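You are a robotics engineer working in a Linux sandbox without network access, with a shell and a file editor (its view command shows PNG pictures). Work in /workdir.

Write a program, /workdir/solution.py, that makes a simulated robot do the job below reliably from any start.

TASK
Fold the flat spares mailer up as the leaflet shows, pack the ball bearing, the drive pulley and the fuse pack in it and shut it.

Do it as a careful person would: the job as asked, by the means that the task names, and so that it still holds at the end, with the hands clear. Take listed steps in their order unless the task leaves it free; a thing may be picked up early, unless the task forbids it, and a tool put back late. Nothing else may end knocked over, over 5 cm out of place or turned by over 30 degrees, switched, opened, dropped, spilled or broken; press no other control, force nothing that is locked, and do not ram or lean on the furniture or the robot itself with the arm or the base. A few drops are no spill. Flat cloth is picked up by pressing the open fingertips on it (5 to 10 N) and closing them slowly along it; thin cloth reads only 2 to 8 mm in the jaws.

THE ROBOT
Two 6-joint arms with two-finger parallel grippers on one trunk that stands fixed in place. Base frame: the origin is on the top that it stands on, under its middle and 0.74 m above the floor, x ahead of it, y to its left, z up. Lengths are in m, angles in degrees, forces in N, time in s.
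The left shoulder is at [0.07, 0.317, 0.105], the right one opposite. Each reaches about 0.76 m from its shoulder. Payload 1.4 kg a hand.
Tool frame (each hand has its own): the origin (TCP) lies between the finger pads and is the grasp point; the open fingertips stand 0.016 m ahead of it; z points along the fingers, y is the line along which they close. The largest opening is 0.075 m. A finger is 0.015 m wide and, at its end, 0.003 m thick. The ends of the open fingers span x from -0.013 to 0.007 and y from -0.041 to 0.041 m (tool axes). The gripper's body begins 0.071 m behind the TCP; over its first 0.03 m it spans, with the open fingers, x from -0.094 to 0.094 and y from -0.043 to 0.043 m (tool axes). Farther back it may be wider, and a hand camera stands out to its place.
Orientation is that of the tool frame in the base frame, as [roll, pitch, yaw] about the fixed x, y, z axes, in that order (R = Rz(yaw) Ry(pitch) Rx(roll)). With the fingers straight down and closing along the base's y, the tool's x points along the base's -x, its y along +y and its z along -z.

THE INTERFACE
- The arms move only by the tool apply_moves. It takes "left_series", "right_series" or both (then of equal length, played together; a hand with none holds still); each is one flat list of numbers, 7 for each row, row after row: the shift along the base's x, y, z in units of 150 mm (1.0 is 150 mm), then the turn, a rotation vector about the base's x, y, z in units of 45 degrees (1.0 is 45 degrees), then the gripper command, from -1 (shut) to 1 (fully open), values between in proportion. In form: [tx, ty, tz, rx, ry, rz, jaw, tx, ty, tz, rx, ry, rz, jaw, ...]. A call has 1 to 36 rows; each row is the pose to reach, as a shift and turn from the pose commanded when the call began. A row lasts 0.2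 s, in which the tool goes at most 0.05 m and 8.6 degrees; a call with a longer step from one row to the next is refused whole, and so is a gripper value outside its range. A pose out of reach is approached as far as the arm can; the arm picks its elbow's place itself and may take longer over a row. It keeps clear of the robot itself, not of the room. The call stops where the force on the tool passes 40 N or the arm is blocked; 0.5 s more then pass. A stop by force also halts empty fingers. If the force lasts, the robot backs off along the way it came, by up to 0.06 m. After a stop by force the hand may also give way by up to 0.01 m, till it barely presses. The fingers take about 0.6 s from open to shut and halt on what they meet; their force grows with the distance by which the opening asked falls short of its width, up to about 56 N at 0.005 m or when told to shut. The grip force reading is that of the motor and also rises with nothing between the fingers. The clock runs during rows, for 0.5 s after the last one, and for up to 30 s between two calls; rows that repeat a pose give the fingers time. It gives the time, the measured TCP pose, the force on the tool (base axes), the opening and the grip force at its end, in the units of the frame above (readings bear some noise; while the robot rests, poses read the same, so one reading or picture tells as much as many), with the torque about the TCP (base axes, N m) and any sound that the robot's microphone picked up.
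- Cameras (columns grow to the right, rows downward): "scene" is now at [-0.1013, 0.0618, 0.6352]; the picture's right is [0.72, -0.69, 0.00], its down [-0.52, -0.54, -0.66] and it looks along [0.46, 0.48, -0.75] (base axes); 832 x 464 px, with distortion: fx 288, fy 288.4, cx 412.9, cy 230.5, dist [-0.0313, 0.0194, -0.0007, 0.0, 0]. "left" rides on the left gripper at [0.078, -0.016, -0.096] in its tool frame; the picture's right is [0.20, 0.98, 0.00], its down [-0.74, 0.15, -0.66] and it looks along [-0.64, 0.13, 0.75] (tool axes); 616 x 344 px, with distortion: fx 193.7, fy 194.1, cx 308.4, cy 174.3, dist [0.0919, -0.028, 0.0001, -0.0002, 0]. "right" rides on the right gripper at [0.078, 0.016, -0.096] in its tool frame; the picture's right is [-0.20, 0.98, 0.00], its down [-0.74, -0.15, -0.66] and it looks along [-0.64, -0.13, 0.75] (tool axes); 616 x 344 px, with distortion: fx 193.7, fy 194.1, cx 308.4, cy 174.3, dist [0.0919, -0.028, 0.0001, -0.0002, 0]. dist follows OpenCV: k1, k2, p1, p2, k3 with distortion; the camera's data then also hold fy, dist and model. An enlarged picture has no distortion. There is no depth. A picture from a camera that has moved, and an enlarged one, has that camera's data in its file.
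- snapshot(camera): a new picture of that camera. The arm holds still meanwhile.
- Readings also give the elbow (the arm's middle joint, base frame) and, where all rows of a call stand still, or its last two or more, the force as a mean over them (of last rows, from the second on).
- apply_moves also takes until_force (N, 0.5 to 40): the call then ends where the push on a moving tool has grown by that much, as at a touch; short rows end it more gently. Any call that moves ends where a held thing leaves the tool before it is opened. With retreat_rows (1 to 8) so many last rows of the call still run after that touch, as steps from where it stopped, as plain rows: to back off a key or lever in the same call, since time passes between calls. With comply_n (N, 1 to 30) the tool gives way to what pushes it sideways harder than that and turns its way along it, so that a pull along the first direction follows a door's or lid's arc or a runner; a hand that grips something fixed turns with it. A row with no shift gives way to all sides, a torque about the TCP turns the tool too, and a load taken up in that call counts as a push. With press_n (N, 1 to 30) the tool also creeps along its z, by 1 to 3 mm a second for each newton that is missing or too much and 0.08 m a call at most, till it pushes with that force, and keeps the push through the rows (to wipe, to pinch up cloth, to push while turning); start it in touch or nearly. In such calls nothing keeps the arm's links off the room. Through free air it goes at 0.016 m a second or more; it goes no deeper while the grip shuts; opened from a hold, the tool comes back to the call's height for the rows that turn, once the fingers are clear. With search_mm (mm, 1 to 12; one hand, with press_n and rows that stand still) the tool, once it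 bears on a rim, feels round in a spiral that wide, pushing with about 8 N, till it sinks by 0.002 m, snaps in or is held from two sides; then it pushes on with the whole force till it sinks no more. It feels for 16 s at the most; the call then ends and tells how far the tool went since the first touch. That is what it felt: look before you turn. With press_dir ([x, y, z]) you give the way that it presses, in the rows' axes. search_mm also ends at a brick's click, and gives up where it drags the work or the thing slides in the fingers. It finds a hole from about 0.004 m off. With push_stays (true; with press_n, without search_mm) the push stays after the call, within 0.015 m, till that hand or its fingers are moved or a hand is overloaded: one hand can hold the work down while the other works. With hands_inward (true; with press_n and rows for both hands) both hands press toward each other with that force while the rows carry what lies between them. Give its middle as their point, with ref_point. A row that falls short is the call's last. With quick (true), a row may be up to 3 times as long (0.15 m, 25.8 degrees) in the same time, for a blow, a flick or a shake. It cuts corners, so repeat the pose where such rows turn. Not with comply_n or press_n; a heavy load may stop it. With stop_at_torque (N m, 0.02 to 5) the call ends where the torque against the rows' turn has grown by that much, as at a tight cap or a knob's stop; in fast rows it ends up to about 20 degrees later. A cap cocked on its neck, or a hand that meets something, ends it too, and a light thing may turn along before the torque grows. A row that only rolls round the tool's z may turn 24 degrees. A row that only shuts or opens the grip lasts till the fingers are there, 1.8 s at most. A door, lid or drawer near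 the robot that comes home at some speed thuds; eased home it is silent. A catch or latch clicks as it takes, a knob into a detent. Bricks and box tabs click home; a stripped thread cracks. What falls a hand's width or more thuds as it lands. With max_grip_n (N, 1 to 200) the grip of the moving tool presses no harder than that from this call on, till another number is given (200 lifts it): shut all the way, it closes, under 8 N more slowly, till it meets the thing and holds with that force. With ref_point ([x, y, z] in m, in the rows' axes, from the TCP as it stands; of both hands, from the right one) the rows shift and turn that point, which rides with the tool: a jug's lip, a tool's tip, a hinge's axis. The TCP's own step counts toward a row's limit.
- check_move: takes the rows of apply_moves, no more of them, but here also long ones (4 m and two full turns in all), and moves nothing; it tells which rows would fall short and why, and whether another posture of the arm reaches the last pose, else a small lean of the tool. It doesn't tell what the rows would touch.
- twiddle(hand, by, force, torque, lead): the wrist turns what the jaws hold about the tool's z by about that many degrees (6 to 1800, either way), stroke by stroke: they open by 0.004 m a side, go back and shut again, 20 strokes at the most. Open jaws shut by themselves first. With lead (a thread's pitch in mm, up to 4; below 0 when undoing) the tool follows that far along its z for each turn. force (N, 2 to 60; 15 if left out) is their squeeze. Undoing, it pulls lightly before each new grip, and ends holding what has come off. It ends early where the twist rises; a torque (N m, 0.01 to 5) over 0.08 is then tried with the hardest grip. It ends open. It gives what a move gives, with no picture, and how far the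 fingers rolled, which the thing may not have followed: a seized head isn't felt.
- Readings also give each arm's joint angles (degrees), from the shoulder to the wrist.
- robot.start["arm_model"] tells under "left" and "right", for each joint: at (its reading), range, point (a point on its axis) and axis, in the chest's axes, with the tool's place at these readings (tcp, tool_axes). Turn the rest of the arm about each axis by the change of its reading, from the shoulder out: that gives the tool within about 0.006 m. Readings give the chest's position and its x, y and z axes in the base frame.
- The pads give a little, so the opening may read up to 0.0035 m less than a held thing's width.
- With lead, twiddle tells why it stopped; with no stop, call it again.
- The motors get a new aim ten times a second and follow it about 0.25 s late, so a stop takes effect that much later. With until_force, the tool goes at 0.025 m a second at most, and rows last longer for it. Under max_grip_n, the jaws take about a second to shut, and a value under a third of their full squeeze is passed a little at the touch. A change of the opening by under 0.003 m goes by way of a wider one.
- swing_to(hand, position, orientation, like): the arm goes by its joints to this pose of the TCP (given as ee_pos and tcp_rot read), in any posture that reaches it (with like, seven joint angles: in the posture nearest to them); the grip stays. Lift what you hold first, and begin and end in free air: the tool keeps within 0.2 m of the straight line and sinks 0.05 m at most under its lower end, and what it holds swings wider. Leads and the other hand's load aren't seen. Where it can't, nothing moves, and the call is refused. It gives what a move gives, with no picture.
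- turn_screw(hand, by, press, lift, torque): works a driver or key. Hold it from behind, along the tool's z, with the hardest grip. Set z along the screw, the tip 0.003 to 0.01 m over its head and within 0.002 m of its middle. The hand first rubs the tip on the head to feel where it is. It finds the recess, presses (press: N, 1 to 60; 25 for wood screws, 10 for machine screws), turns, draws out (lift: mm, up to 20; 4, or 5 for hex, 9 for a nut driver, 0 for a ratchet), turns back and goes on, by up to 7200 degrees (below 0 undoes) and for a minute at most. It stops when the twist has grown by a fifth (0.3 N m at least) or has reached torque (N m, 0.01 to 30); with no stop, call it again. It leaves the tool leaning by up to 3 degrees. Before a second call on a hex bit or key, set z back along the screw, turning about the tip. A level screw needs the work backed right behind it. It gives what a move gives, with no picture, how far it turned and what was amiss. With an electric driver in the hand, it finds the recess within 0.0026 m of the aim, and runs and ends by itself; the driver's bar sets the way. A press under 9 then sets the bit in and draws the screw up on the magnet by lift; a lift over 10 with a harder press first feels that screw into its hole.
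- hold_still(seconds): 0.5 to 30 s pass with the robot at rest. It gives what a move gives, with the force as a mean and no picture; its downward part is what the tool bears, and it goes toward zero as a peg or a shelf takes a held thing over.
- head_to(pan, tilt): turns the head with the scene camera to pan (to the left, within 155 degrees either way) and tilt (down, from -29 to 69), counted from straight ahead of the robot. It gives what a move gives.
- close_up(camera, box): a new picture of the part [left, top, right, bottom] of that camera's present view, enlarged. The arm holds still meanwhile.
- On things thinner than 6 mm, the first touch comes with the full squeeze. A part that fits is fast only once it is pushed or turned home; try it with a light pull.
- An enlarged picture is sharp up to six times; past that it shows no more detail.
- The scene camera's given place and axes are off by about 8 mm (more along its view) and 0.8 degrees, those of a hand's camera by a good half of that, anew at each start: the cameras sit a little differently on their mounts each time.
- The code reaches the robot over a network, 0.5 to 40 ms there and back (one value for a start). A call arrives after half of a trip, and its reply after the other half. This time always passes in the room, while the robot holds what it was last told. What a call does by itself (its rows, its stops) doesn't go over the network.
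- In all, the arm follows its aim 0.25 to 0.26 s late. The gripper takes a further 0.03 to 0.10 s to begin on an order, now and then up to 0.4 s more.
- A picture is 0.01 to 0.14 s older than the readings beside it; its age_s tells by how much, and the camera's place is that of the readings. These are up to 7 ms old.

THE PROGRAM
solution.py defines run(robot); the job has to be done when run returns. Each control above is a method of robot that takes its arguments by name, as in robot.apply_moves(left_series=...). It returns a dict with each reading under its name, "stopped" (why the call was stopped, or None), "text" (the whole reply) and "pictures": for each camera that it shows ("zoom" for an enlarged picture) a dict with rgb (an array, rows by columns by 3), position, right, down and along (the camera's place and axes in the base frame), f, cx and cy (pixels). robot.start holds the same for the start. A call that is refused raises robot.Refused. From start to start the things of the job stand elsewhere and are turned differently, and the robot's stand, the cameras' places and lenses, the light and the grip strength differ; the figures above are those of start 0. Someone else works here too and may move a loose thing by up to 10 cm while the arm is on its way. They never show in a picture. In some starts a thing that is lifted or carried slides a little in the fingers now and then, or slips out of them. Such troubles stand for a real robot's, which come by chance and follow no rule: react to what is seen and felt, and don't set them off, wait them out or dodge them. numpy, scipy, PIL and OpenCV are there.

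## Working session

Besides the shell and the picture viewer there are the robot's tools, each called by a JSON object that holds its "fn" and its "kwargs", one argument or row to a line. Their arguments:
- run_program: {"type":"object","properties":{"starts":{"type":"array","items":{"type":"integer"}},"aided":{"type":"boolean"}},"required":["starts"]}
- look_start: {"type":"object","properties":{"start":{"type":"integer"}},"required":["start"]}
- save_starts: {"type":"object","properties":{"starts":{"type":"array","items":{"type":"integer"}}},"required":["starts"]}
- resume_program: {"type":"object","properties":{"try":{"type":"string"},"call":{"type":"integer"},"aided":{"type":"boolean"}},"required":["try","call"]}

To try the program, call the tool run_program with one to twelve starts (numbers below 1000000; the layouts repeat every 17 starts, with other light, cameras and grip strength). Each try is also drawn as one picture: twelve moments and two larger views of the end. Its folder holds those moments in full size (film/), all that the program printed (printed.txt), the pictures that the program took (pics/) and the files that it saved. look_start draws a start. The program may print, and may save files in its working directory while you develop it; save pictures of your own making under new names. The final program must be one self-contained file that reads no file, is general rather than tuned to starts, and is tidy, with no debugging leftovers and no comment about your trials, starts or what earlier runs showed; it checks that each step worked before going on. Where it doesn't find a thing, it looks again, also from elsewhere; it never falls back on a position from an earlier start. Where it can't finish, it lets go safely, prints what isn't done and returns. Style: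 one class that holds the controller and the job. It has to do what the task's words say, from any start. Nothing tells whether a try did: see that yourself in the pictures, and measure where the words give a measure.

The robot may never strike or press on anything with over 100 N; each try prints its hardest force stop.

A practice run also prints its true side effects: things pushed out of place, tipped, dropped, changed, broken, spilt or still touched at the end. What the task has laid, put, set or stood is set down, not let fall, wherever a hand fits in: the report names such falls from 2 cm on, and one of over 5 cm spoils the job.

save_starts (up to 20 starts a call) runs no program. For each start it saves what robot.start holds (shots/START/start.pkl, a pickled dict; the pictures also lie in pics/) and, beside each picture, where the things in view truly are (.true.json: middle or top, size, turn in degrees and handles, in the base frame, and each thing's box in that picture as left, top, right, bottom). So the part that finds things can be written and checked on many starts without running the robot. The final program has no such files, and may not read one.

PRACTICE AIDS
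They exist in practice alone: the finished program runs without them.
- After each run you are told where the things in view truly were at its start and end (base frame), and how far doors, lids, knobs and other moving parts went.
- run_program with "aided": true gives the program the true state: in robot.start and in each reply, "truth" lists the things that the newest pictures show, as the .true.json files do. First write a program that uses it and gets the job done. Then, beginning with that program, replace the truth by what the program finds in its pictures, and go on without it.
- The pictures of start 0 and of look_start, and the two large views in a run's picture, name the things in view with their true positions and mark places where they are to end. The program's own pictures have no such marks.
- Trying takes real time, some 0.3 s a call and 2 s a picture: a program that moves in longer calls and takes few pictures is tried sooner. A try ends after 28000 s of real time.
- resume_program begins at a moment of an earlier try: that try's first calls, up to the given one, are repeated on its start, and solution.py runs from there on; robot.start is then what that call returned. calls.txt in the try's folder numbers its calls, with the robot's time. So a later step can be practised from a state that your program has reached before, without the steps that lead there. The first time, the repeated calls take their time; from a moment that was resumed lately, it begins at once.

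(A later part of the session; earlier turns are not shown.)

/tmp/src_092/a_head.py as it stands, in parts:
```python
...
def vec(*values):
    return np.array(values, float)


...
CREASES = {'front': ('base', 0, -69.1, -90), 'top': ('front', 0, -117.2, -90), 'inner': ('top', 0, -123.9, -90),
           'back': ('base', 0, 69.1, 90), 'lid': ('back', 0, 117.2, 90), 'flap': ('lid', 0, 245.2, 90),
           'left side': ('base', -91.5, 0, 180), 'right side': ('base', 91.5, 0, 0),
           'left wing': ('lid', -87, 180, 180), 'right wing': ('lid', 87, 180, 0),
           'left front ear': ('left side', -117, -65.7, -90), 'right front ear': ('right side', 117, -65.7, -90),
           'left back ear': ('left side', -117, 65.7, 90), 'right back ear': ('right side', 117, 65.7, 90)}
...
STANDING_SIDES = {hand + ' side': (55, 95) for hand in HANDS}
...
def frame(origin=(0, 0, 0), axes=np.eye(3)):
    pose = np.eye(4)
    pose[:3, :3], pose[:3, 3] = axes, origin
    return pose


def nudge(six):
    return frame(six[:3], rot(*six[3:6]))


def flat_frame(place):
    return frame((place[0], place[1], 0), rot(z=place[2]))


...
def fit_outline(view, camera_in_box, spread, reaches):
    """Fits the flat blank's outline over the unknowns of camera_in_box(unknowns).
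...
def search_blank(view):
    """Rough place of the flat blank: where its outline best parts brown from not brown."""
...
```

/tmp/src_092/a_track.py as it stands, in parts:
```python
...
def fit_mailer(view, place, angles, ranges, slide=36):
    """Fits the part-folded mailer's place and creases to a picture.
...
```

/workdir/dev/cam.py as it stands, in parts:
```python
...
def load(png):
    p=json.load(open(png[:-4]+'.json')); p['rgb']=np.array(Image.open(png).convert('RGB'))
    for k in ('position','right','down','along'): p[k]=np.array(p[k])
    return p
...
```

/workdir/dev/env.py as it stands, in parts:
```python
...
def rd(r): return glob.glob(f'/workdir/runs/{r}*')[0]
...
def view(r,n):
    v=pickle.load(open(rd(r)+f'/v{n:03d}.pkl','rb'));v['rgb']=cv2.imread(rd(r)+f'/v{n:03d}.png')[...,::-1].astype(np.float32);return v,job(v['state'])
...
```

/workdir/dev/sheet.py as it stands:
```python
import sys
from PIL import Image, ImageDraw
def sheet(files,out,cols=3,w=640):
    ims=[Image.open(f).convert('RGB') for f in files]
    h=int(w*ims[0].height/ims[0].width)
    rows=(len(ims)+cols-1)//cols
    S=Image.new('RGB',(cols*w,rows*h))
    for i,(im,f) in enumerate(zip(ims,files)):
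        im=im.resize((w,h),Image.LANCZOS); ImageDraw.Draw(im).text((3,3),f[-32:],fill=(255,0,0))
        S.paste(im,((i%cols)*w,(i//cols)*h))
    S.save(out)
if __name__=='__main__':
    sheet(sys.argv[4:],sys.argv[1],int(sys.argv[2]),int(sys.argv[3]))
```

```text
truly, at the start (base frame, m): flat spares mailer middle [0.229, -0.296, 0.002], turned 169.0 degrees; ball bearing middle [0.02, -0.149, 0.009], turned 140.0 degrees; flat spares mailer inside top [0.228, -0.298, 0.003], turned 169.0 degrees; drive pulley middle [0.343, -0.527, 0.009], turned 26.0 degrees; fuse pack middle [0.253, -0.021, 0.009], turned -166.0 degrees; flat spares mailer left side middle [0.342, -0.318, 0.002], turned to 0.0 degrees (shut 90.0, open 0.0); flat spares mailer left front ear middle [0.36, -0.225, 0.002], turned to -0.0 degrees (shut 90.0, open 0.0); flat spares mailer left back ear middle [0.324, -0.409, 0.002], turned to 0.0 degrees (shut 90.0, open 0.0); flat spares mailer front wall middle [0.247, -0.204, 0.002], turned to -0.0 degrees (shut 90.0, open 0.0); flat spares mailer wall top middle [0.252, -0.178, 0.002], turned to -0.0 degrees (shut 90.0, open 0.0); flat spares mailer inner wall middle [0.257, -0.151, 0.002], turned to 0.0 degrees (shut 90.0, open 0.0); flat spares mailer back wall middle [0.211, -0.388, 0.002], turned to -0.0 degrees (shut 90.0, open 0.0); flat spares mailer left lid wing middle [0.297, -0.497, 0.002], turned to 0.0 degrees (shut 90.0, open 0.0); flat spares mailer lid middle [0.194, -0.474, 0.002], turned to -0.0 degrees (shut 90.0, open 0.0); flat spares mailer right side middle [0.115, -0.274, 0.002], turned to 0.0 degrees (shut 90.0, open 0.0); flat spares mailer right front ear middle [0.134, -0.181, 0.002], turned to -0.0 degrees (shut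 90.0, open 0.0)
truly, at the end (base frame, m): flat spares mailer middle [0.29, 0.005, 0.002], turned -93.0 degrees; flat spares mailer inside top [0.292, 0.005, 0.003], turned -93.0 degrees; flat spares mailer left side middle [0.295, 0.096, 0.026], turned to 89.7 degrees (shut 90.0, open 0.0); flat spares mailer left lid wing middle [0.3, 0.092, 0.03], turned to 87.8 degrees (shut 90.0, open 0.0); flat spares mailer right side middle [0.285, -0.087, 0.026], turned to 89.7 degrees (shut 90.0, open 0.0); flat spares mailer right lid wing middle [0.29, -0.082, 0.03], turned to 89.5 degrees (shut 90.0, open 0.0); flat spares mailer left front ear middle [0.228, 0.071, 0.026], turned to 89.6 degrees (shut 90.0, open 0.0); flat spares mailer right front ear middle [0.221, -0.053, 0.026], turned to 89.6 degrees (shut 90.0, open 0.0); flat spares mailer left back ear middle [0.36, 0.066, 0.026], turned to 89.4 degrees (shut 90.0, open 0.0); flat spares mailer right back ear middle [0.352, -0.063, 0.026], turned to 89.4 degrees (shut 90.0, open 0.0); flat spares mailer wall top middle [0.224, 0.009, 0.049], turned to 92.3 degrees (shut 90.0, open 0.0); flat spares mailer lid flap middle [0.232, 0.008, 0.026], turned to 85.6 degrees (shut 90.0, open 0.0); flat spares mailer front wall middle [0.221, 0.009, 0.026], turned to 89.4 degrees (shut 90.0, open 0.0); flat spares mailer inner wall middle [0.228, 0.009, 0.026], turned to 86.9 degrees (shut 90.0, open 0.0); flat spares mailer lid middle [0.297, 0.005, 0.048], turned to 94.1 degrees (shut 90.0, open 0.0); flat spares mailer back wall middle [0.36, 0.001, 0.026], turned to 87.4 degrees (shut 90.0, open 0.0)
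truly, parts that move: flat spares mailer left side turns from 90 (shut) to 0 (open) degrees: 0 at the start, 0 to 147 on the way, 89.7 at the end; flat spares mailer left front ear turns from 90 (shut) to 0 (open) degrees: -0 at the start, -28.9 to 158.6 on the way, 89.6 at the end; flat spares mailer left back ear turns from 90 (shut) to 0 (open) degrees: 0 at the start, -28.9 to 155.7 on the way, 89.4 at the end; flat spares mailer front wall turns from 90 (shut) to 0 (open) degrees: -0 at the start, -0 to 90.7 on the way, 89.4 at the end; flat spares mailer wall top turns from 90 (shut) to 0 (open) degrees: -0 at the start, -0.2 to 94.4 on the way, 92.3 at the end; flat spares mailer inner wall turns from 90 (shut) to 0 (open) degrees: 0 at the start, 0 to 136.8 on the way, 86.9 at the end; flat spares mailer back wall turns from 90 (shut) to 0 (open) degrees: -0 at the start, -0.9 to 88.1 on the way, 87.4 at the end; flat spares mailer left lid wing turns from 90 (shut) to 0 (open) degrees: 0 at the start, -0.1 to 150.1 on the way, 87.8 at the end
A step was cut short: a hand fell short of its path
A step was cut short: the inner wall has jammed between the fingers
The mailer is folded, packed and shut.

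start 1029: the program ran to its end; ended at 1161 s after 502 calls; force stops 0; side effects: none; picture: runs/094_start1029/film.png
truly, at the start (base frame, m): flat spares mailer middle [0.214, 0.222, 0.002], turned 77.0 degrees; ball bearing middle [0.241, 0.473, 0.009], turned -59.0 degrees; flat spares mailer inside top [0.212, 0.222, 0.003], turned 77.0 degrees; drive pulley middle [0.399, 0.029, 0.009], turned 111.0 degrees; fuse pack middle [0.333, 0.463, 0.009], turned -168.0 degrees; leaflet middle [-0.007, 0.663, 0.133], turned 85.0 degrees; flat spares mailer right back ear middle [0.151, 0.355, 0.002], turned to 0.0 degrees (shut 90.0, open 0.0); flat spares mailer right lid wing middle [0.059, 0.366, 0.002], turned to 0.0 degrees (shut 90.0, open 0.0); flat spares mailer right side middle [0.241, 0.334, 0.002], turned to 0.0 degrees (shut 90.0, open 0.0); flat spares mailer right front ear middle [0.333, 0.312, 0.002], turned to -0.0 degrees (shut 90.0, open 0.0); flat spares mailer back wall middle [0.123, 0.243, 0.002], turned to -0.0 degrees (shut 90.0, open 0.0); flat spares mailer lid middle [0.038, 0.264, 0.002], turned to -0.0 degrees (shut 90.0, open 0.0); flat spares mailer left front ear middle [0.28, 0.087, 0.002], turned to -0.0 degrees (shut 90.0, open 0.0); flat spares mailer lid flap middle [-0.044, 0.283, 0.002], turned to 0.0 degrees (shut 90.0, open 0.0)
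truly, at the end (base frame, m): flat spares mailer middle [0.291, 0.025, 0.002], turned -90.0 degrees; ball bearing middle [0.273, 0.066, 0.012], turned -80.0 degrees; flat spares mailer inside top [0.293, 0.025, 0.003], turned -90.0 degrees; drive pulley middle [0.284, -0.014, 0.012], turned -102.0 degrees; fuse pack middle [0.327, 0.029, 0.012], turned 90.0 degrees; flat spares mailer left side middle [0.291, 0.117, 0.026], turned to 89.8 degrees (shut 90.0, open 0.0); flat spares mailer left lid wing middle [0.296, 0.112, 0.028], turned to 90.0 degrees (shut 90.0, open 0.0); flat spares mailer right side middle [0.292, -0.066, 0.026], turned to 89.9 degrees (shut 90.0, open 0.0); flat spares mailer right lid wing middle [0.297, -0.061, 0.028], turned to 90.3 degrees (shut 90.0, open 0.0); flat spares mailer left back ear middle [0.357, 0.09, 0.026], turned to 89.4 degrees (shut 90.0, open 0.0); flat spares mailer right front ear middle [0.225, -0.037, 0.026], turned to 89.6 degrees (shut 90.0, open 0.0); flat spares mailer right back ear middle [0.357, -0.039, 0.026], turned to 89.4 degrees (shut 90.0, open 0.0); flat spares mailer wall top middle [0.225, 0.025, 0.049], turned to 91.5 degrees (shut 90.0, open 0.0); flat spares mailer lid middle [0.298, 0.026, 0.046], turned to 95.3 degrees (shut 90.0, open 0.0); flat spares mailer inner wall middle [0.229, 0.025, 0.026], turned to 87.7 degrees (shut 90.0, open 0.0); flat spares mailer lid flap middle [0.233, 0.025, 0.023], turned to 84.3 degrees (shut 90.0, open 0.0)
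truly, parts that move: flat spares mailer right back ear turns from 90 (shut) to 0 (open) degrees: 0 at the start, -63.1 to 155.9 on the way, 89.4 at the end; flat spares mailer right lid wing turns from 90 (shut) to 0 (open) degrees: 0 at the start, 0 to 152.6 on the way, 90.3 at the end; flat spares mailer right side turns from 90 (shut) to 0 (open) degrees: 0 at the start, 0 to 156.3 on the way, 89.9 at the end; flat spares mailer right front ear turns from 90 (shut) to 0 (open) degrees: -0 at the start, -63.2 to 158.8 on the way, 89.6 at the end; flat spares mailer back wall turns from 90 (shut) to 0 (open) degrees: -0 at the start, -0.9 to 87.5 on the way, 87.5 at the end; flat spares mailer lid turns from 90 (shut) to 0 (open) degrees: -0 at the start, -1.3 to 95.4 on the way, 95.3 at the end; flat spares mailer left front ear turns from 90 (shut) to 0 (open) degrees: -0 at the start, -55.9 to 158 on the way, 89.6 at the end; flat spares mailer lid flap turns from 90 (shut) to 0 (open) degrees: 0 at the start, -4.8 to 125.5 on the way, 84.3 at the end
The mailer is folded, packed and shut.

start 1030: the program ran to its end; ended at 1121 s after 552 calls; force stops 0; side effects: none; picture: runs/094_start1030/film.png
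truly, at the start (base frame, m): flat spares mailer middle [0.318, 0.157, 0.002], turned 172.0 degrees; ball bearing middle [0.511, 0.312, 0.009], turned -86.0 degrees; flat spares mailer inside top [0.317, 0.155, 0.003], turned 172.0 degrees; drive pulley middle [0.076, -0.081, 0.009], turned -47.0 degrees; fuse pack middle [0.422, 0.434, 0.009], turned -170.0 degrees; flat spares mailer inner wall middle [0.339, 0.303, 0.002], turned to 0.0 degrees (shut 90.0, open 0.0); flat spares mailer wall top middle [0.335, 0.277, 0.002], turned to -0.0 degrees (shut 90.0, open 0.0); flat spares mailer left front ear middle [0.446, 0.234, 0.002], turned to -0.0 degrees (shut 90.0, open 0.0); flat spares mailer front wall middle [0.331, 0.249, 0.002], turned to -0.0 degrees (shut 90.0, open 0.0); flat spares mailer left side middle [0.432, 0.14, 0.002], turned to 0.0 degrees (shut 90.0, open 0.0); flat spares mailer right front ear middle [0.217, 0.268, 0.002], turned to -0.0 degrees (shut 90.0, open 0.0); flat spares mailer lid flap middle [0.279, -0.105, 0.002], turned to 0.0 degrees (shut 90.0, open 0.0); flat spares mailer right side middle [0.203, 0.174, 0.002], turned to 0.0 degrees (shut 90.0, open 0.0); flat spares mailer left back ear middle [0.418, 0.049, 0.002], turned to 0.0 degrees (shut 90.0, open 0.0); flat spares mailer back wall middle [0.304, 0.065, 0.002], turned to -0.0 degrees (shut 90.0, open 0.0); flat spares mailer left lid wing middle [0.395, -0.04, 0.002], turned to 0.0 degrees (shut 90.0, open 0.0)
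truly, at the end (base frame, m): flat spares mailer middle [0.293, 0.014, 0.002], turned -94.0 degrees; ball bearing middle [0.276, 0.053, 0.012], turned -50.0 degrees; flat spares mailer inside top [0.295, 0.013, 0.003], turned -94.0 degrees; drive pulley middle [0.274, -0.026, 0.012], turned -71.0 degrees; fuse pack middle [0.326, 0.011, 0.012], turned 86.0 degrees; flat spares mailer left side middle [0.3, 0.105, 0.026], turned to 89.7 degrees (shut 90.0, open 0.0); flat spares mailer left lid wing middle [0.304, 0.1, 0.029], turned to 90.3 degrees (shut 90.0, open 0.0); flat spares mailer right side middle [0.286, -0.078, 0.026], turned to 89.7 degrees (shut 90.0, open 0.0); flat spares mailer right lid wing middle [0.291, -0.074, 0.029], turned to 90.3 degrees (shut 90.0, open 0.0); flat spares mailer right front ear middle [0.223, -0.044, 0.026], turned to 89.6 degrees (shut 90.0, open 0.0); flat spares mailer right back ear middle [0.354, -0.056, 0.026], turned to 89.4 degrees (shut 90.0, open 0.0); flat spares mailer left back ear middle [0.363, 0.073, 0.026], turned to 89.4 degrees (shut 90.0, open 0.0); flat spares mailer wall top middle [0.227, 0.018, 0.05], turned to 90.9 degrees (shut 90.0, open 0.0); leaflet middle [0.312, 0.608, 0.133], turned 51.0 degrees; flat spares mailer lid middle [0.3, 0.013, 0.047], turned to 94.9 degrees (shut 90.0, open 0.0); flat spares mailer inner wall middle [0.231, 0.018, 0.026], turned to 88.2 degrees (shut 90.0, open 0.0)
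truly, parts that move: flat spares mailer inner wall turns from 90 (shut) to 0 (open) degrees: 0 at the start, 0 to 138.9 on the way, 88.2 at the end; flat spares mailer wall top turns from 90 (shut) to 0 (open) degrees: -0 at the start, -0 to 92.9 on the way, 90.9 at the end; flat spares mailer left front ear turns from 90 (shut) to 0 (open) degrees: -0 at the start, -47.3 to 158.2 on the way, 89.6 at the end; flat spares mailer front wall turns from 90 (shut) to 0 (open) degrees: -0 at the start, -0.1 to 90.7 on the way, 89.4 at the end; flat spares mailer left side turns from 90 (shut) to 0 (open) degrees: 0 at the start, 0 to 151.5 on the way, 89.7 at the end; flat spares mailer right front ear turns from 90 (shut) to 0 (open) degrees: -0 at the start, -38.2 to 158.5 on the way, 89.6 at the end; flat spares mailer lid flap turns from 90 (shut) to 0 (open) degrees: 0 at the start, -2.5 to 126.2 on the way, 84.7 at the end; flat spares mailer right side turns from 90 (shut) to 0 (open) degrees: 0 at the start, 0 to 149.1 on the way, 89.7 at the end
The mailer is folded, packed and shut.

start 1031: the program ran to its end; ended at 1112 s after 534 calls; force stops 0; side effects: none; picture: runs/094_start1031/film.png
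truly, at the start (base frame, m): flat spares mailer middle [0.339, 0.046, 0.002], turned 49.0 degrees; ball bearing middle [0.626, 0.148, 0.009], turned -39.0 degrees; flat spares mailer inside top [0.337, 0.047, 0.003], turned 49.0 degrees; drive pulley middle [0.221, -0.181, 0.009], turned -166.0 degrees; fuse pack middle [0.43, 0.354, 0.009], turned -70.0 degrees; flat spares mailer right back ear middle [0.343, 0.194, 0.002], turned to 0.0 degrees (shut 90.0, open 0.0); flat spares mailer right lid wing middle [0.267, 0.246, 0.002], turned to 0.0 degrees (shut 90.0, open 0.0); flat spares mailer right side middle [0.414, 0.134, 0.002], turned to 0.0 degrees (shut 90.0, open 0.0); flat spares mailer left front ear middle [0.336, -0.103, 0.002], turned to -0.0 degrees (shut 90.0, open 0.0); flat spares mailer back wall middle [0.268, 0.107, 0.002], turned to -0.0 degrees (shut 90.0, open 0.0); flat spares mailer lid middle [0.201, 0.164, 0.002], turned to -0.0 degrees (shut 90.0, open 0.0); flat spares mailer right front ear middle [0.486, 0.072, 0.002], turned to -0.0 degrees (shut 90.0, open 0.0); flat spares mailer inner wall middle [0.451, -0.05, 0.002], turned to -0.0 degrees (shut 90.0, open 0.0); flat spares mailer wall top middle [0.43, -0.032, 0.002], turned to -0.0 degrees (shut 90.0, open 0.0); flat spares mailer lid flap middle [0.137, 0.218, 0.002], turned to 0.0 degrees (shut 90.0, open 0.0); flat spares mailer front wall middle [0.409, -0.015, 0.002], turned to -0.0 degrees (shut 90.0, open 0.0)
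truly, at the end (base frame, m): flat spares mailer middle [0.28, 0.013, 0.002], turned -91.0 degrees; ball bearing middle [0.261, 0.051, 0.012], turned 63.0 degrees; flat spares mailer inside top [0.282, 0.013, 0.003], turned -91.0 degrees; drive pulley middle [0.265, -0.026, 0.012], turned 152.0 degrees; fuse pack middle [0.315, 0.013, 0.012], turned 88.0 degrees; flat spares mailer left side middle [0.282, 0.104, 0.026], turned to 89.8 degrees (shut 90.0, open 0.0); flat spares mailer left lid wing middle [0.287, 0.1, 0.028], turned to 89.0 degrees (shut 90.0, open 0.0); flat spares mailer left front ear middle [0.216, 0.077, 0.026], turned to 89.6 degrees (shut 90.0, open 0.0); flat spares mailer right side middle [0.278, -0.079, 0.026], turned to 89.8 degrees (shut 90.0, open 0.0); flat spares mailer right lid wing middle [0.283, -0.074, 0.028], turned to 89.5 degrees (shut 90.0, open 0.0); flat spares mailer left back ear middle [0.348, 0.076, 0.026], turned to 89.4 degrees (shut 90.0, open 0.0); flat spares mailer right front ear middle [0.213, -0.048, 0.026], turned to 89.6 degrees (shut 90.0, open 0.0); flat spares mailer right back ear middle [0.345, -0.053, 0.026], turned to 89.4 degrees (shut 90.0, open 0.0); flat spares mailer lid middle [0.287, 0.013, 0.046], turned to 95.3 degrees (shut 90.0, open 0.0); flat spares mailer wall top middle [0.214, 0.014, 0.05], turned to 90.2 degrees (shut 90.0, open 0.0); flat spares mailer inner wall middle [0.218, 0.014, 0.026], turned to 88.9 degrees (shut 90.0, open 0.0)
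truly, parts that move: flat spares mailer right back ear turns from 90 (shut) to 0 (open) degrees: 0 at the start, -42 to 156.2 on the way, 89.4 at the end; flat spares mailer right lid wing turns from 90 (shut) to 0 (open) degrees: 0 at the start, 0 to 151.2 on the way, 89.5 at the end; flat spares mailer right side turns from 90 (shut) to 0 (open) degrees: 0 at the start, 0 to 150.1 on the way, 89.8 at the end; flat spares mailer left front ear turns from 90 (shut) to 0 (open) degrees: -0 at the start, -44.8 to 158.2 on the way, 89.6 at the end; flat spares mailer back wall turns from 90 (shut) to 0 (open) degrees: -0 at the start, -0.9 to 87.5 on the way, 87.5 at the end; flat spares mailer lid turns from 90 (shut) to 0 (open) degrees: -0 at the start, -1.5 to 95.4 on the way, 95.3 at the end; flat spares mailer right front ear turns from 90 (shut) to 0 (open) degrees: -0 at the start, -42.1 to 158 on the way, 89.6 at the end; flat spares mailer inner wall turns from 90 (shut) to 0 (open) degrees: -0 at the start, -0.1 to 139 on the way, 88.9 at the end
The mailer is folded, packed and shut.

start 1032: the program ran to its end; ended at 1250 s after 566 calls; force stops 0; side effects: none; picture: runs/094_start1032/film.png
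truly, at the start (base frame, m): flat spares mailer middle [0.16, 0.082, 0.002], turned -65.0 degrees; ball bearing middle [0.043, -0.106, 0.009], turned -71.0 degrees; flat spares mailer inside top [0.162, 0.083, 0.003], turned -65.0 degrees; drive pulley middle [0.002, 0.481, 0.009], turned -38.0 degrees; fuse pack middle [0.145, -0.188, 0.009], turned -38.0 degrees; flat spares mailer lid flap middle [0.399, 0.196, 0.002], turned to 0.0 degrees (shut 90.0, open 0.0); leaflet middle [0.454, -0.246, 0.133], turned -88.0 degrees; flat spares mailer left lid wing middle [0.281, 0.256, 0.002], turned to 0.0 degrees (shut 90.0, open 0.0); flat spares mailer lid middle [0.324, 0.16, 0.002], turned to -0.0 degrees (shut 90.0, open 0.0); flat spares mailer left back ear middle [0.194, 0.226, 0.002], turned to 0.0 degrees (shut 90.0, open 0.0); flat spares mailer right lid wing middle [0.371, 0.066, 0.002], turned to 0.0 degrees (shut 90.0, open 0.0); flat spares mailer back wall middle [0.244, 0.122, 0.002], turned to -0.0 degrees (shut 90.0, open 0.0); parts carton middle [0.487, 0.53, 0.032], turned -90.0 degrees; parts bin middle [0.475, 0.53, 0.038], turned -92.0 degrees; flat spares mailer right side middle [0.21, -0.022, 0.002], turned to 0.0 degrees (shut 90.0, open 0.0); flat spares mailer right back ear middle [0.293, 0.018, 0.002], turned to 0.0 degrees (shut 90.0, open 0.0)
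truly, at the end (base frame, m): flat spares mailer middle [0.219, 0.032, 0.002], turned -82.0 degrees; ball bearing middle [0.196, 0.069, 0.012], turned -66.0 degrees; flat spares mailer inside top [0.221, 0.032, 0.003], turned -82.0 degrees; drive pulley middle [0.209, -0.007, 0.012], turned -109.0 degrees; fuse pack middle [0.25, 0.036, 0.012], turned 99.0 degrees; flat spares mailer left side middle [0.206, 0.123, 0.026], turned to 89.7 degrees (shut 90.0, open 0.0); flat spares mailer left lid wing middle [0.211, 0.119, 0.029], turned to 90.1 degrees (shut 90.0, open 0.0); flat spares mailer left back ear middle [0.275, 0.106, 0.026], turned to 89.4 degrees (shut 90.0, open 0.0); leaflet middle [0.466, -0.241, 0.133], turned -91.0 degrees; flat spares mailer lid middle [0.226, 0.033, 0.047], turned to 94.4 degrees (shut 90.0, open 0.0); flat spares mailer back wall middle [0.289, 0.042, 0.026], turned to 87.5 degrees (shut 90.0, open 0.0); flat spares mailer right side middle [0.232, -0.058, 0.026], turned to 89.7 degrees (shut 90.0, open 0.0); flat spares mailer right lid wing middle [0.236, -0.053, 0.029], turned to 89.9 degrees (shut 90.0, open 0.0); flat spares mailer wall top middle [0.154, 0.023, 0.049], turned to 91.2 degrees (shut 90.0, open 0.0); flat spares mailer lid flap middle [0.162, 0.024, 0.026], turned to 85.3 degrees (shut 90.0, open 0.0); flat spares mailer inner wall middle [0.158, 0.023, 0.026], turned to 88.0 degrees (shut 90.0, open 0.0)
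truly, parts that move: flat spares mailer lid flap turns from 90 (shut) to 0 (open) degrees: 0 at the start, -2.6 to 125.5 on the way, 85.3 at the end; flat spares mailer left lid wing turns from 90 (shut) to 0 (open) degrees: 0 at the start, 0 to 152.3 on the way, 90.1 at the end; flat spares mailer lid turns from 90 (shut) to 0 (open) degrees: -0 at the start, -1.3 to 94.5 on the way, 94.4 at the end; flat spares mailer left back ear turns from 90 (shut) to 0 (open) degrees: 0 at the start, -55.3 to 156.6 on the way, 89.4 at the end; flat spares mailer right lid wing turns from 90 (shut) to 0 (open) degrees: 0 at the start, 0 to 151.8 on the way, 89.9 at the end; flat spares mailer back wall turns from 90 (shut) to 0 (open) degrees: -0 at the start, -0.8 to 87.5 on the way, 87.5 at the end; flat spares mailer right side turns from 90 (shut) to 0 (open) degrees: 0 at the start, 0 to 156 on the way, 89.7 at the end; flat spares mailer right back ear turns from 90 (shut) to 0 (open) degrees: 0 at the start, -62.6 to 156 on the way, 89.9 at the end
A step was cut short: a hand fell short of its path
The mailer is folded, packed and shut.

start 1033: the program ran to its end; ended at 1223 s after 535 calls; force stops 0; side effects: none; picture: runs/094_start1033/film.png
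truly, at the start (base frame, m): flat spares mailer middle [0.223, 0.242, 0.002], turned 95.0 degrees; ball bearing middle [0.364, 0.515, 0.009], turned -45.0 degrees; flat spares mailer inside top [0.221, 0.242, 0.003], turned 95.0 degrees; drive pulley middle [0.414, 0.117, 0.009], turned 46.0 degrees; fuse pack middle [0.282, 0.604, 0.009], turned -65.0 degrees; flat spares mailer inner wall middle [0.37, 0.255, 0.002], turned to -0.0 degrees (shut 90.0, open 0.0); flat spares mailer wall top middle [0.343, 0.253, 0.002], turned to -0.0 degrees (shut 90.0, open 0.0); flat spares mailer front wall middle [0.316, 0.25, 0.002], turned to -0.0 degrees (shut 90.0, open 0.0); flat spares mailer right front ear middle [0.307, 0.366, 0.002], turned to -0.0 degrees (shut 90.0, open 0.0); flat spares mailer left front ear middle [0.328, 0.135, 0.002], turned to -0.0 degrees (shut 90.0, open 0.0); flat spares mailer right side middle [0.213, 0.357, 0.002], turned to 0.0 degrees (shut 90.0, open 0.0); flat spares mailer left side middle [0.233, 0.127, 0.002], turned to 0.0 degrees (shut 90.0, open 0.0); flat spares mailer back wall middle [0.13, 0.234, 0.002], turned to -0.0 degrees (shut 90.0, open 0.0); flat spares mailer left back ear middle [0.141, 0.119, 0.002], turned to 0.0 degrees (shut 90.0, open 0.0); flat spares mailer lid middle [0.042, 0.226, 0.002], turned to -0.0 degrees (shut 90.0, open 0.0); flat spares mailer right lid wing middle [0.03, 0.33, 0.002], turned to 0.0 degrees (shut 90.0, open 0.0)
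truly, at the end (base frame, m): flat spares mailer middle [0.295, 0.019, 0.002], turned -93.0 degrees; ball bearing middle [0.281, 0.06, 0.012], turned 173.0 degrees; flat spares mailer inside top [0.297, 0.019, 0.003], turned -93.0 degrees; drive pulley middle [0.278, -0.022, 0.012], turned -57.0 degrees; fuse pack middle [0.326, 0.02, 0.012], turned 87.0 degrees; flat spares mailer left side middle [0.3, 0.111, 0.026], turned to 89.7 degrees (shut 90.0, open 0.0); flat spares mailer left lid wing middle [0.304, 0.106, 0.028], turned to 89.6 degrees (shut 90.0, open 0.0); flat spares mailer right side middle [0.291, -0.072, 0.026], turned to 90.2 degrees (shut 90.0, open 0.0); flat spares mailer right lid wing middle [0.296, -0.068, 0.028], turned to 89.6 degrees (shut 90.0, open 0.0); flat spares mailer left back ear middle [0.364, 0.08, 0.026], turned to 89.4 degrees (shut 90.0, open 0.0); flat spares mailer right front ear middle [0.226, -0.04, 0.025], turned to 89.6 degrees (shut 90.0, open 0.0); flat spares mailer right back ear middle [0.358, -0.048, 0.025], turned to 89.4 degrees (shut 90.0, open 0.0); flat spares mailer wall top middle [0.229, 0.022, 0.05], turned to 90.7 degrees (shut 90.0, open 0.0); flat spares mailer lid middle [0.302, 0.019, 0.046], turned to 95.2 degrees (shut 90.0, open 0.0); flat spares mailer inner wall middle [0.233, 0.022, 0.026], turned to 88.4 degrees (shut 90.0, open 0.0); flat spares mailer lid flap middle [0.238, 0.022, 0.024], turned to 84.4 degrees (shut 90.0, open 0.0)
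truly, parts that move: flat spares mailer inner wall turns from 90 (shut) to 0 (open) degrees: -0 at the start, -0 to 139.6 on the way, 88.4 at the end; flat spares mailer wall top turns from 90 (shut) to 0 (open) degrees: -0 at the start, -0.1 to 92.9 on the way, 90.7 at the end; flat spares mailer front wall turns from 90 (shut) to 0 (open) degrees: -0 at the start, -0 to 90.7 on the way, 89.4 at the end; flat spares mailer right front ear turns from 90 (shut) to 0 (open) degrees: -0 at the start, -62.8 to 157.8 on the way, 89.6 at the end; flat spares mailer left front ear turns from 90 (shut) to 0 (open) degrees: -0 at the start, -29.6 to 157.7 on the way, 89.6 at the end; flat spares mailer right side turns from 90 (shut) to 0 (open) degrees: 0 at the start, 0 to 156.2 on the way, 90.2 at the end; flat spares mailer left side turns from 90 (shut) to 0 (open) degrees: 0 at the start, 0 to 147.1 on the way, 89.7 at the end; flat spares mailer back wall turns from 90 (shut) to 0 (open) degrees: -0 at the start, -0.8 to 87.5 on the way, 87.5 at the end
A step was cut short: the inner wall has jammed between the fingers
The mailer is folded, packed and shut.

start 1049: the program ran to its end; ended at 1231 s after 504 calls; force stops 0; side effects: none; picture: runs/094_start1049/film.png
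truly, at the start (base frame, m): flat spares mailer middle [0.16, 0.082, 0.002], turned -65.0 degrees; ball bearing middle [0.043, -0.106, 0.009], turned -71.0 degrees; flat spares mailer inside top [0.162, 0.083, 0.003], turned -65.0 degrees; drive pulley middle [0.002, 0.481, 0.009], turned -38.0 degrees; fuse pack middle [0.145, -0.188, 0.009], turned -38.0 degrees; flat spares mailer lid flap middle [0.399, 0.196, 0.002], turned to 0.0 degrees (shut 90.0, open 0.0); leaflet middle [0.454, -0.246, 0.133], turned -88.0 degrees; flat spares mailer left lid wing middle [0.281, 0.256, 0.002], turned to 0.0 degrees (shut 90.0, open 0.0); flat spares mailer lid middle [0.324, 0.16, 0.002], turned to -0.0 degrees (shut 90.0, open 0.0); flat spares mailer left back ear middle [0.194, 0.226, 0.002], turned to 0.0 degrees (shut 90.0, open 0.0); flat spares mailer right lid wing middle [0.371, 0.066, 0.002], turned to 0.0 degrees (shut 90.0, open 0.0); flat spares mailer back wall middle [0.244, 0.122, 0.002], turned to -0.0 degrees (shut 90.0, open 0.0); parts carton middle [0.487, 0.53, 0.032], turned -90.0 degrees; parts bin middle [0.475, 0.53, 0.038], turned -92.0 degrees; flat spares mailer right side middle [0.21, -0.022, 0.002], turned to 0.0 degrees (shut 90.0, open 0.0); flat spares mailer right back ear middle [0.293, 0.018, 0.002], turned to 0.0 degrees (shut 90.0, open 0.0)
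truly, at the end (base frame, m): flat spares mailer middle [0.217, 0.034, 0.002], turned -80.0 degrees; ball bearing middle [0.192, 0.066, 0.012], turned -64.0 degrees; flat spares mailer inside top [0.219, 0.034, 0.003], turned -80.0 degrees; drive pulley middle [0.207, -0.007, 0.012], turned -109.0 degrees; fuse pack middle [0.249, 0.037, 0.012], turned 100.0 degrees; flat spares mailer left lid wing middle [0.207, 0.121, 0.029], turned to 88.1 degrees (shut 90.0, open 0.0); flat spares mailer left side middle [0.202, 0.124, 0.026], turned to 89.7 degrees (shut 90.0, open 0.0); flat spares mailer left back ear middle [0.272, 0.109, 0.026], turned to 89.4 degrees (shut 90.0, open 0.0); leaflet middle [0.469, -0.242, 0.133], turned -92.0 degrees; flat spares mailer right side middle [0.233, -0.057, 0.026], turned to 89.7 degrees (shut 90.0, open 0.0); flat spares mailer right lid wing middle [0.237, -0.051, 0.029], turned to 89.1 degrees (shut 90.0, open 0.0); flat spares mailer back wall middle [0.286, 0.046, 0.026], turned to 87.5 degrees (shut 90.0, open 0.0); flat spares mailer lid middle [0.224, 0.035, 0.047], turned to 94.4 degrees (shut 90.0, open 0.0); flat spares mailer wall top middle [0.152, 0.023, 0.05], turned to 90.9 degrees (shut 90.0, open 0.0); flat spares mailer right back ear middle [0.293, -0.019, 0.026], turned to 89.4 degrees (shut 90.0, open 0.0); flat spares mailer lid flap middle [0.16, 0.024, 0.026], turned to 85.2 degrees (shut 90.0, open 0.0)
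truly, parts that move: flat spares mailer lid flap turns from 90 (shut) to 0 (open) degrees: 0 at the start, -2.3 to 125.8 on the way, 85.2 at the end; flat spares mailer left lid wing turns from 90 (shut) to 0 (open) degrees: 0 at the start, 0 to 148.8 on the way, 88.1 at the end; flat spares mailer lid turns from 90 (shut) to 0 (open) degrees: -0 at the start, -1.4 to 94.5 on the way, 94.4 at the end; flat spares mailer left back ear turns from 90 (shut) to 0 (open) degrees: 0 at the start, -68.2 to 156.6 on the way, 89.4 at the end; flat spares mailer right lid wing turns from 90 (shut) to 0 (open) degrees: 0 at the start, 0 to 150.5 on the way, 89.1 at the end; flat spares mailer back wall turns from 90 (shut) to 0 (open) degrees: -0 at the start, -0.9 to 87.5 on the way, 87.5 at the end; flat spares mailer right side turns from 90 (shut) to 0 (open) degrees: 0 at the start, 0 to 156.6 on the way, 89.7 at the end; flat spares mailer right back ear turns from 90 (shut) to 0 (open) degrees: 0 at the start, -64.8 to 156.9 on the way, 89.4 at the end
A step was cut short: a hand fell short of its path
The mailer is folded, packed and shut.
```

```bash
cd /workdir; cp solution.py /tmp/solution_094.py; cat dev/env.py; A=runs/094_start1013/pics; ls $A | grep png | tail -9 | tr '\n' ' '; F=$(ls $A/*zoom.png | tail -6); python3 dev/sheet.py /tmp/s1.png 3 500 $F; cat $(ls $A/*zoom.json | tail -1)
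```

```text
import pickle,json,time,sys,glob
exec(''.join(open(f).read() for f in sorted(glob.glob('/workdir/src/[a-y]_*.py'))))
np.set_printoptions(precision=1,suppress=True,linewidth=200)
def rd(r): return glob.glob(f'/workdir/runs/{r}*')[0]
def log(r): return [json.loads(l) for l in open(rd(r)+'/log.jsonl')]
def job(state):
    j=MailerJob.__new__(MailerJob);j.tight_side=None;j.grips_tried=[];j.__dict__.update(state);j.__dict__.pop('spot',0);j.say=j.note=lambda *a,**k:print(*a);return j
def view(r,n):
    v=pickle.load(open(rd(r)+f'/v{n:03d}.pkl','rb'));v['rgb']=cv2.imread(rd(r)+f'/v{n:03d}.png')[...,::-1].astype(np.float32);return v,job(v['state'])
def states(r):
    f=open(rd(r)+'/states.pkl','rb');o={}
    while f.peek(1): d=pickle.load(f);o[d['n']]=d
    return o
261_zoom.png 273_zoom.png 278_zoom.png 289_zoom.png 301_zoom.png 315_zoom.png 329_zoom.png 344_zoom.png 358_zoom.png {"position": [-0.0866, 0.013, 0.6221], "right": [0.1751, -0.9845, 0.0], "down": [-0.8346, -0.1485, -0.5304], "along": [0.5222, 0.0929, -0.8477], "f": 692.4, "cx": 357.6, "cy": 211.4, "age_s": 0.029}
```

View /tmp/s1.png

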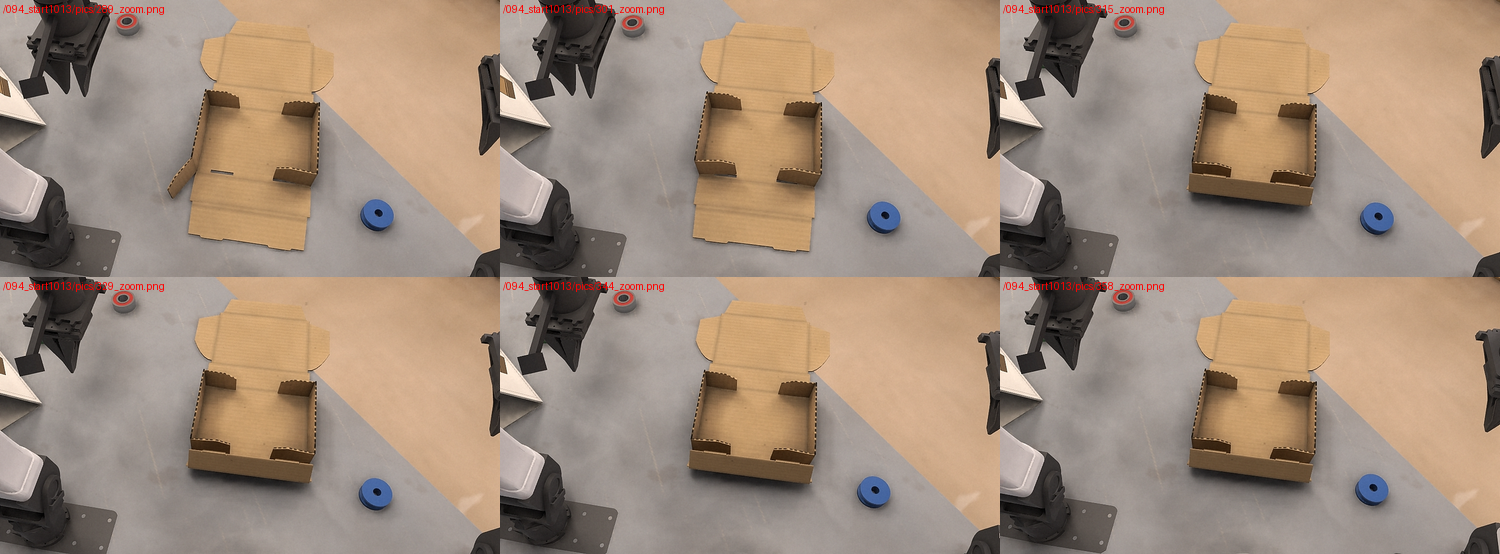

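```bash
cd /workdir && cat > dev/off.py <<'E'
# offline views from a plain run's pics
exec(open('/workdir/dev/env.py').read())
def pv(r,name,err=np.zeros(6)):
    p=json.load(open(rd(r)+f'/pics/{name}.json'))
    told=frame(1e3*vec(*p['position']),Rotation.from_matrix(np.array([p[k] for k in('right','down','along')]).T).as_matrix())
    return dict(rgb=cv2.imread(rd(r)+f'/pics/{name}.png')[...,::-1].astype(np.float32),told=told,pose=told@nudge(err),focal=vec(p['f'],p.get('fy',p['f'])),centre=vec(p['cx'],p['cy']),dist=p.get('dist',(0,0)))
def blank(r,scene,zoom):
    rough=search_blank(pv(r,scene));view=pv(r,zoom)
    x,_,m=fit_outline(view,lambda x:np.linalg.inv(flat_frame(rough+x[6:]))@view['told']@nudge(x),vec(6,6,10,.6,.6,.6,30,30,6),(24,16,10,6,4,3))
    return x[:6],rough+x[6:]
E
ls runs/094_start1013/pics | grep -E "scene|zoom" | grep png | tail -16 | tr '\n' ' '
```

```text
175_zoom.png 184_scene.png 185_zoom.png 201_zoom.png 217_zoom.png 233_zoom.png 249_zoom.png 261_zoom.png 273_zoom.png 278_zoom.png 289_zoom.png 301_zoom.png 315_zoom.png 329_zoom.png 344_zoom.png 358_zoom.png 
```

```bash
cd /workdir && cat > /tmp/t.py <<'E'
exec(open('/workdir/dev/off.py').read())
r='094_start1013';err,place=blank(r,'184_scene','185_zoom');print(place)
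a=dict.fromkeys(CREASES,0.);a.update({k:93. for k in a if 'ear' in k});a.update({'left side':89,'right side':87})
ev,b,place,an=fit_mailer(pv(r,'301_zoom',err),place,a,STANDING_SIDES);print(ev,b,place)
a.update(front=43,top=1,inner=53)
for n in (315,329,344,358):
  for d in ((0,0,0),(2,1,0),(-2,0,1)):
    ev,b,p,an=fit_mailer(pv(r,f'{n}_zoom',err),place+d,a,dict(STANDING_SIDES,front=(0,70),inner=(0,75)),32);print(n,round(ev),round(b,2),p,vec(an['front'],an['top'],an['inner']))
  ev,b,p,an=fit_mailer(pv(r,f'{n}_zoom',err),place,a,dict(STANDING_SIDES,front=(40,46),inner=(50,56)),32);print('  narrow',round(ev),round(b,2),p,vec(an['front'],an['top'],an['inner']));place=p
E
python3 /tmp/t.py; grep -h "obs.*front=.*inner=" runs/08[3-9]*/say.txt | grep -v top= | awk '{print $(NF-1),$NF}' | tr '\n' ';'
```

```text
[270.6   8.7 -90.4]
169.66575372774352 0.9999999973790527 [269.1  21.8 -87. ]
315 139 1.0 [268.1  19.8 -87.6] [33.   0.7 43.7]
315 173 1.0 [267.9  19.7 -87.5] [42.6  1.3 59. ]
315 173 1.0 [268.   19.6 -87.5] [42.6  1.3 59. ]
  narrow 173 1.0 [267.9  19.6 -87.5] [42.6  2.2 58.1]
329 144 1.0 [265.7  17.7 -87.9] [40.   0.6 30.6]
329 174 1.0 [265.7  17.5 -87.8] [43.5  1.2 58.6]
329 171 1.0 [265.7  17.6 -87.8] [43.5  1.1 58.7]
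  narrow 174 1.0 [265.7  17.5 -87.8] [43.4  2.3 57.6]
344 173 1.0 [262.2  15.  -88. ] [43.5  1.2 58.6]
344 173 1.0 [262.3  15.  -88. ] [43.5  1.1 58.8]
344 172 1.0 [262.3  15.  -88. ] [43.5  1.1 58.9]
  narrow 173 1.0 [262.2  15.  -88. ] [43.4  2.1 57.7]
358 142 1.0 [261.2  13.3 -88.4] [57.   0.8 -5.6]
358 172 1.0 [261.1  12.8 -88.3] [43.5  1.1 58.7]
358 172 1.0 [261.1  12.8 -88.3] [43.5  1.1 58.6]
  narrow 172 1.0 [261.1  12.8 -88.3] [43.4  2.  57.9]
front=44+1 inner=54+6;front=43+0 inner=53+5;front=44+0 inner=51+5;front=43+0 inner=54+6;front=43+0 inner=52+6;front=43+1 inner=52+6;front=44-0 inner=53+7;front=43+1 inner=53+6;front=43-0 inner=54+6;front=42+1 inner=54+6;front=44+1 inner=52+6;front=42+0 inner=52+5;front=43+0 inner=53+6;front=43+0 inner=52+6;front=43+0 inner=54+6;front=41+0 inner=54+6;front=45+0 inner=52+6;front=43+0 inner=54+6;front=43+0 inner=53+6;front=43-0 inner=52+6;front=42-0 inner=53+6;front=44+0 inner=50+6;front=43-0 inner=52+6;front=44+0 inner=52+6;front=40+0 inner=54+5;front=45+0 inner=51+6;front=44+0 inner=51+6;front=43+0 inner=50+5;front=43-0 inner=50+6;front=44+0 inner=50+6;front=43+0 inner=52+5;front=43-0 inner=52+6;front=42-0 inner=52+6;front=43-1 inner=51+6;front=43-0 inner=52+6;front=43+0 inner=53+6;front=44+1 inner=54+8;front=44-0 inner=52+6;front=44-0 inner=50+6;front=46+0 inner=51+6;front=42-26 inner=0+76;front=41+0 inner=54+6;front=43-0 inner=53+5;front=43+1 inner=54+6;front=44+0 inner=52+6;
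```

```bash
cd /workdir && cat > /tmp/t.py <<'E'
exec(open('/workdir/dev/off.py').read())
from multiprocessing import Pool
cases=[]
for f in sorted(glob.glob('runs/08[3-9]*/say.txt')):
    for m in re.finditer(r'obs(\d+) .* front=(-?\d+)\S+ inner=(-?\d+)\S+\n',open(f).read()):
        if 'top=' not in m[0]: cases.append((f.split('/')[1],int(m[1]),int(m[2]),int(m[3])))
cases=[c for i,c in enumerate(cases) if i%3==0 or c[3]<30]+[('094_start1013',n,43,53) for n in(315,329,344,358)]+[('094_start1013',301,0,0)]
opts=[dict(STANDING_SIDES,inner=(0,75),front=(f,f+12)) for f in range(0,60,12)]
def go(c):
    r,n,f,i=c
    if r[:3]=='094':
        err,_=blank(r,'184_scene','185_zoom');v=pv(r,f'{n}_zoom',err);place=vec(269.1,21.8,-87)
        a=dict.fromkeys(CREASES,0.);a.update({k:93. for k in a if 'ear' in k});a.update({'left side':89,'right side':87},front=43,top=1,inner=53)
    else: v,j=view(r,n);place,a=j.place,j.angles
    o=[];t=time.time()
    for d,b in (((0,0,0),{}),((2,1,0),{}),((-2,0,1),dict(front=85,top=0,inner=0))):
        fits=sorted([fit_mailer(v,place+d,{**a,**b},x,32) for x in opts],key=lambda f:-f[0])
        o.append(f"{fits[0][3]['front']:.0f}/{fits[0][3]['inner']:.0f}")
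    return f'{r[4:]} {f}/{i}: '+' '.join(o)+f' {(time.time()-t)/3:.0f}s'
with Pool(6) as p: print(' | '.join(p.map(go,cases)))
E
OMP_NUM_THREADS=1 python3 /tmp/t.py
```

```text
start14 44/54: 44/60 44/60 44/61 33s | start18 43/54: 43/60 43/60 43/61 32s | start5 44/53: 44/59 44/59 44/60 34s | start13 42/54: 43/59 43/60 43/60 33s | start28 43/53: 43/59 43/59 43/60 34s | start36 41/54: 42/61 42/60 42/61 34s | start44 43/53: 43/59 43/59 43/60 35s | start20 44/50: 44/55 44/55 43/25 34s | start36 40/54: 41/60 41/60 41/61 35s | start44 43/50: 43/55 43/55 43/23 35s | start61 43/52: 43/57 43/57 49/46 35s | start29 43/51: 43/57 43/57 43/26 34s | start52 44/54: 44/61 44/61 44/62 25s | start57 46/51: 46/58 46/58 46/58 25s | start58 42/0: 48/-15 48/-15 48/-12 25s | start62 43/53: 42/58 42/58 43/22 26s | start1013 43/53: 43/59 43/59 43/25 26s | start1013 43/53: 44/59 44/59 44/59 25s | start1013 43/53: 43/59 43/59 43/25 18s | start1013 43/53: 44/59 44/59 44/59 16s | start1013 0/0: 5/58 4/60 4/61 17s
```

```bash
cd /workdir && A=runs/094_start1015/pics; ls $A | grep png | sed -n '1,400p' | tr '\n' ' ' | sed 's/.png//g; s/_scene/S/g; s/_zoom/Z/g; s/_left/L/g; s/_right/R/g'; cat dev/short.py; python3 dev/short.py 089 | cut -c1-330
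```

```text
000L 000R 000S 007S 008S 009Z 010Z 011Z 012Z 014S 016S 020S 025S 029S 041R 043R 045R 046R 047R 051R 060S 061Z 063S 064S 065Z 069L 071L 073L 074L 075R 084S 085Z 087L 088R 098S 099Z 101L 102R 110S 111Z 114L 116L 119L 120L 122R 124R 126R 127R 130L 131R 133L 134R 136L 137R 140L 141R 143L 144R 146L 147R 150L 151R 155S 156Z 158L 159R 165S 166Z 182Z 196Z 214Z 232Z 237Z 249Z 253Z 265Z 270Z 281Z 293Z 297Z 311Z 331Z 339Z 343Z 373Z 377Z 385Z 389Z 397Z 401Z 411Z 420Z 425Z 435R 446Z 447Z 496L 499L 509Z 510Z 597Z 598Z 685Z 686Z 773Z 774Z 861Z 862Z 950Z 951Z exec(open('/workdir/dev/env.py').read())
for d in sorted(glob.glob(f'/workdir/runs/{sys.argv[1]}*')):
    r=d.split('/')[-1];L={l['n']:l for l in log(r)};t=open(d+'/say.txt').read();k=0
    for m in re.finditer(r'>>(\d+) (\w+) hand out of reach.*?row \d+: (.*?); short by ([\d.]+) m and ([\d.]+).*?(?:TROUBLE|FAILED) (\S+)',t,re.S):
        l=L[int(m[1])]['r'];h=m[2];k+=1
        if k<6: print(r[9:],m[1],m[6],h,m[3][-22:],m[4],m[5],(1e3*vec(*l[h+'_ee_pos'])).round(),vec(*l[h+'_tcp_rot']).round(),round(1e3*l[h+'_opening']))
12 511 put_in right  meet the robot's body 0.013 0.0 [ 143. -190.   32.] [-177.   -1.  140.] 75
46 349 put_in right  meet the robot's body 0.009 4.0 [ 55. -80. 108.] [-180.    1.    6.] 64
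57 127 drag_along right  meet the robot's body 0.004 0.0 [ 208. -328.   21.] [ 168.   10. -162.] 0
57 529 put_in right  meet the robot's body 0.011 0.0 [  -6. -131.   44.] [176.  -1. 179.] 75
57 549 put_in right  meet the robot's body 0.003 1.0 [  -6. -129.   61.] [-175.   -1.   57.] 75
67 106 drag_along left  meet the robot's body 0.005 0.0 [228. 223.  36.] [-166.   11.  162.] 0
```

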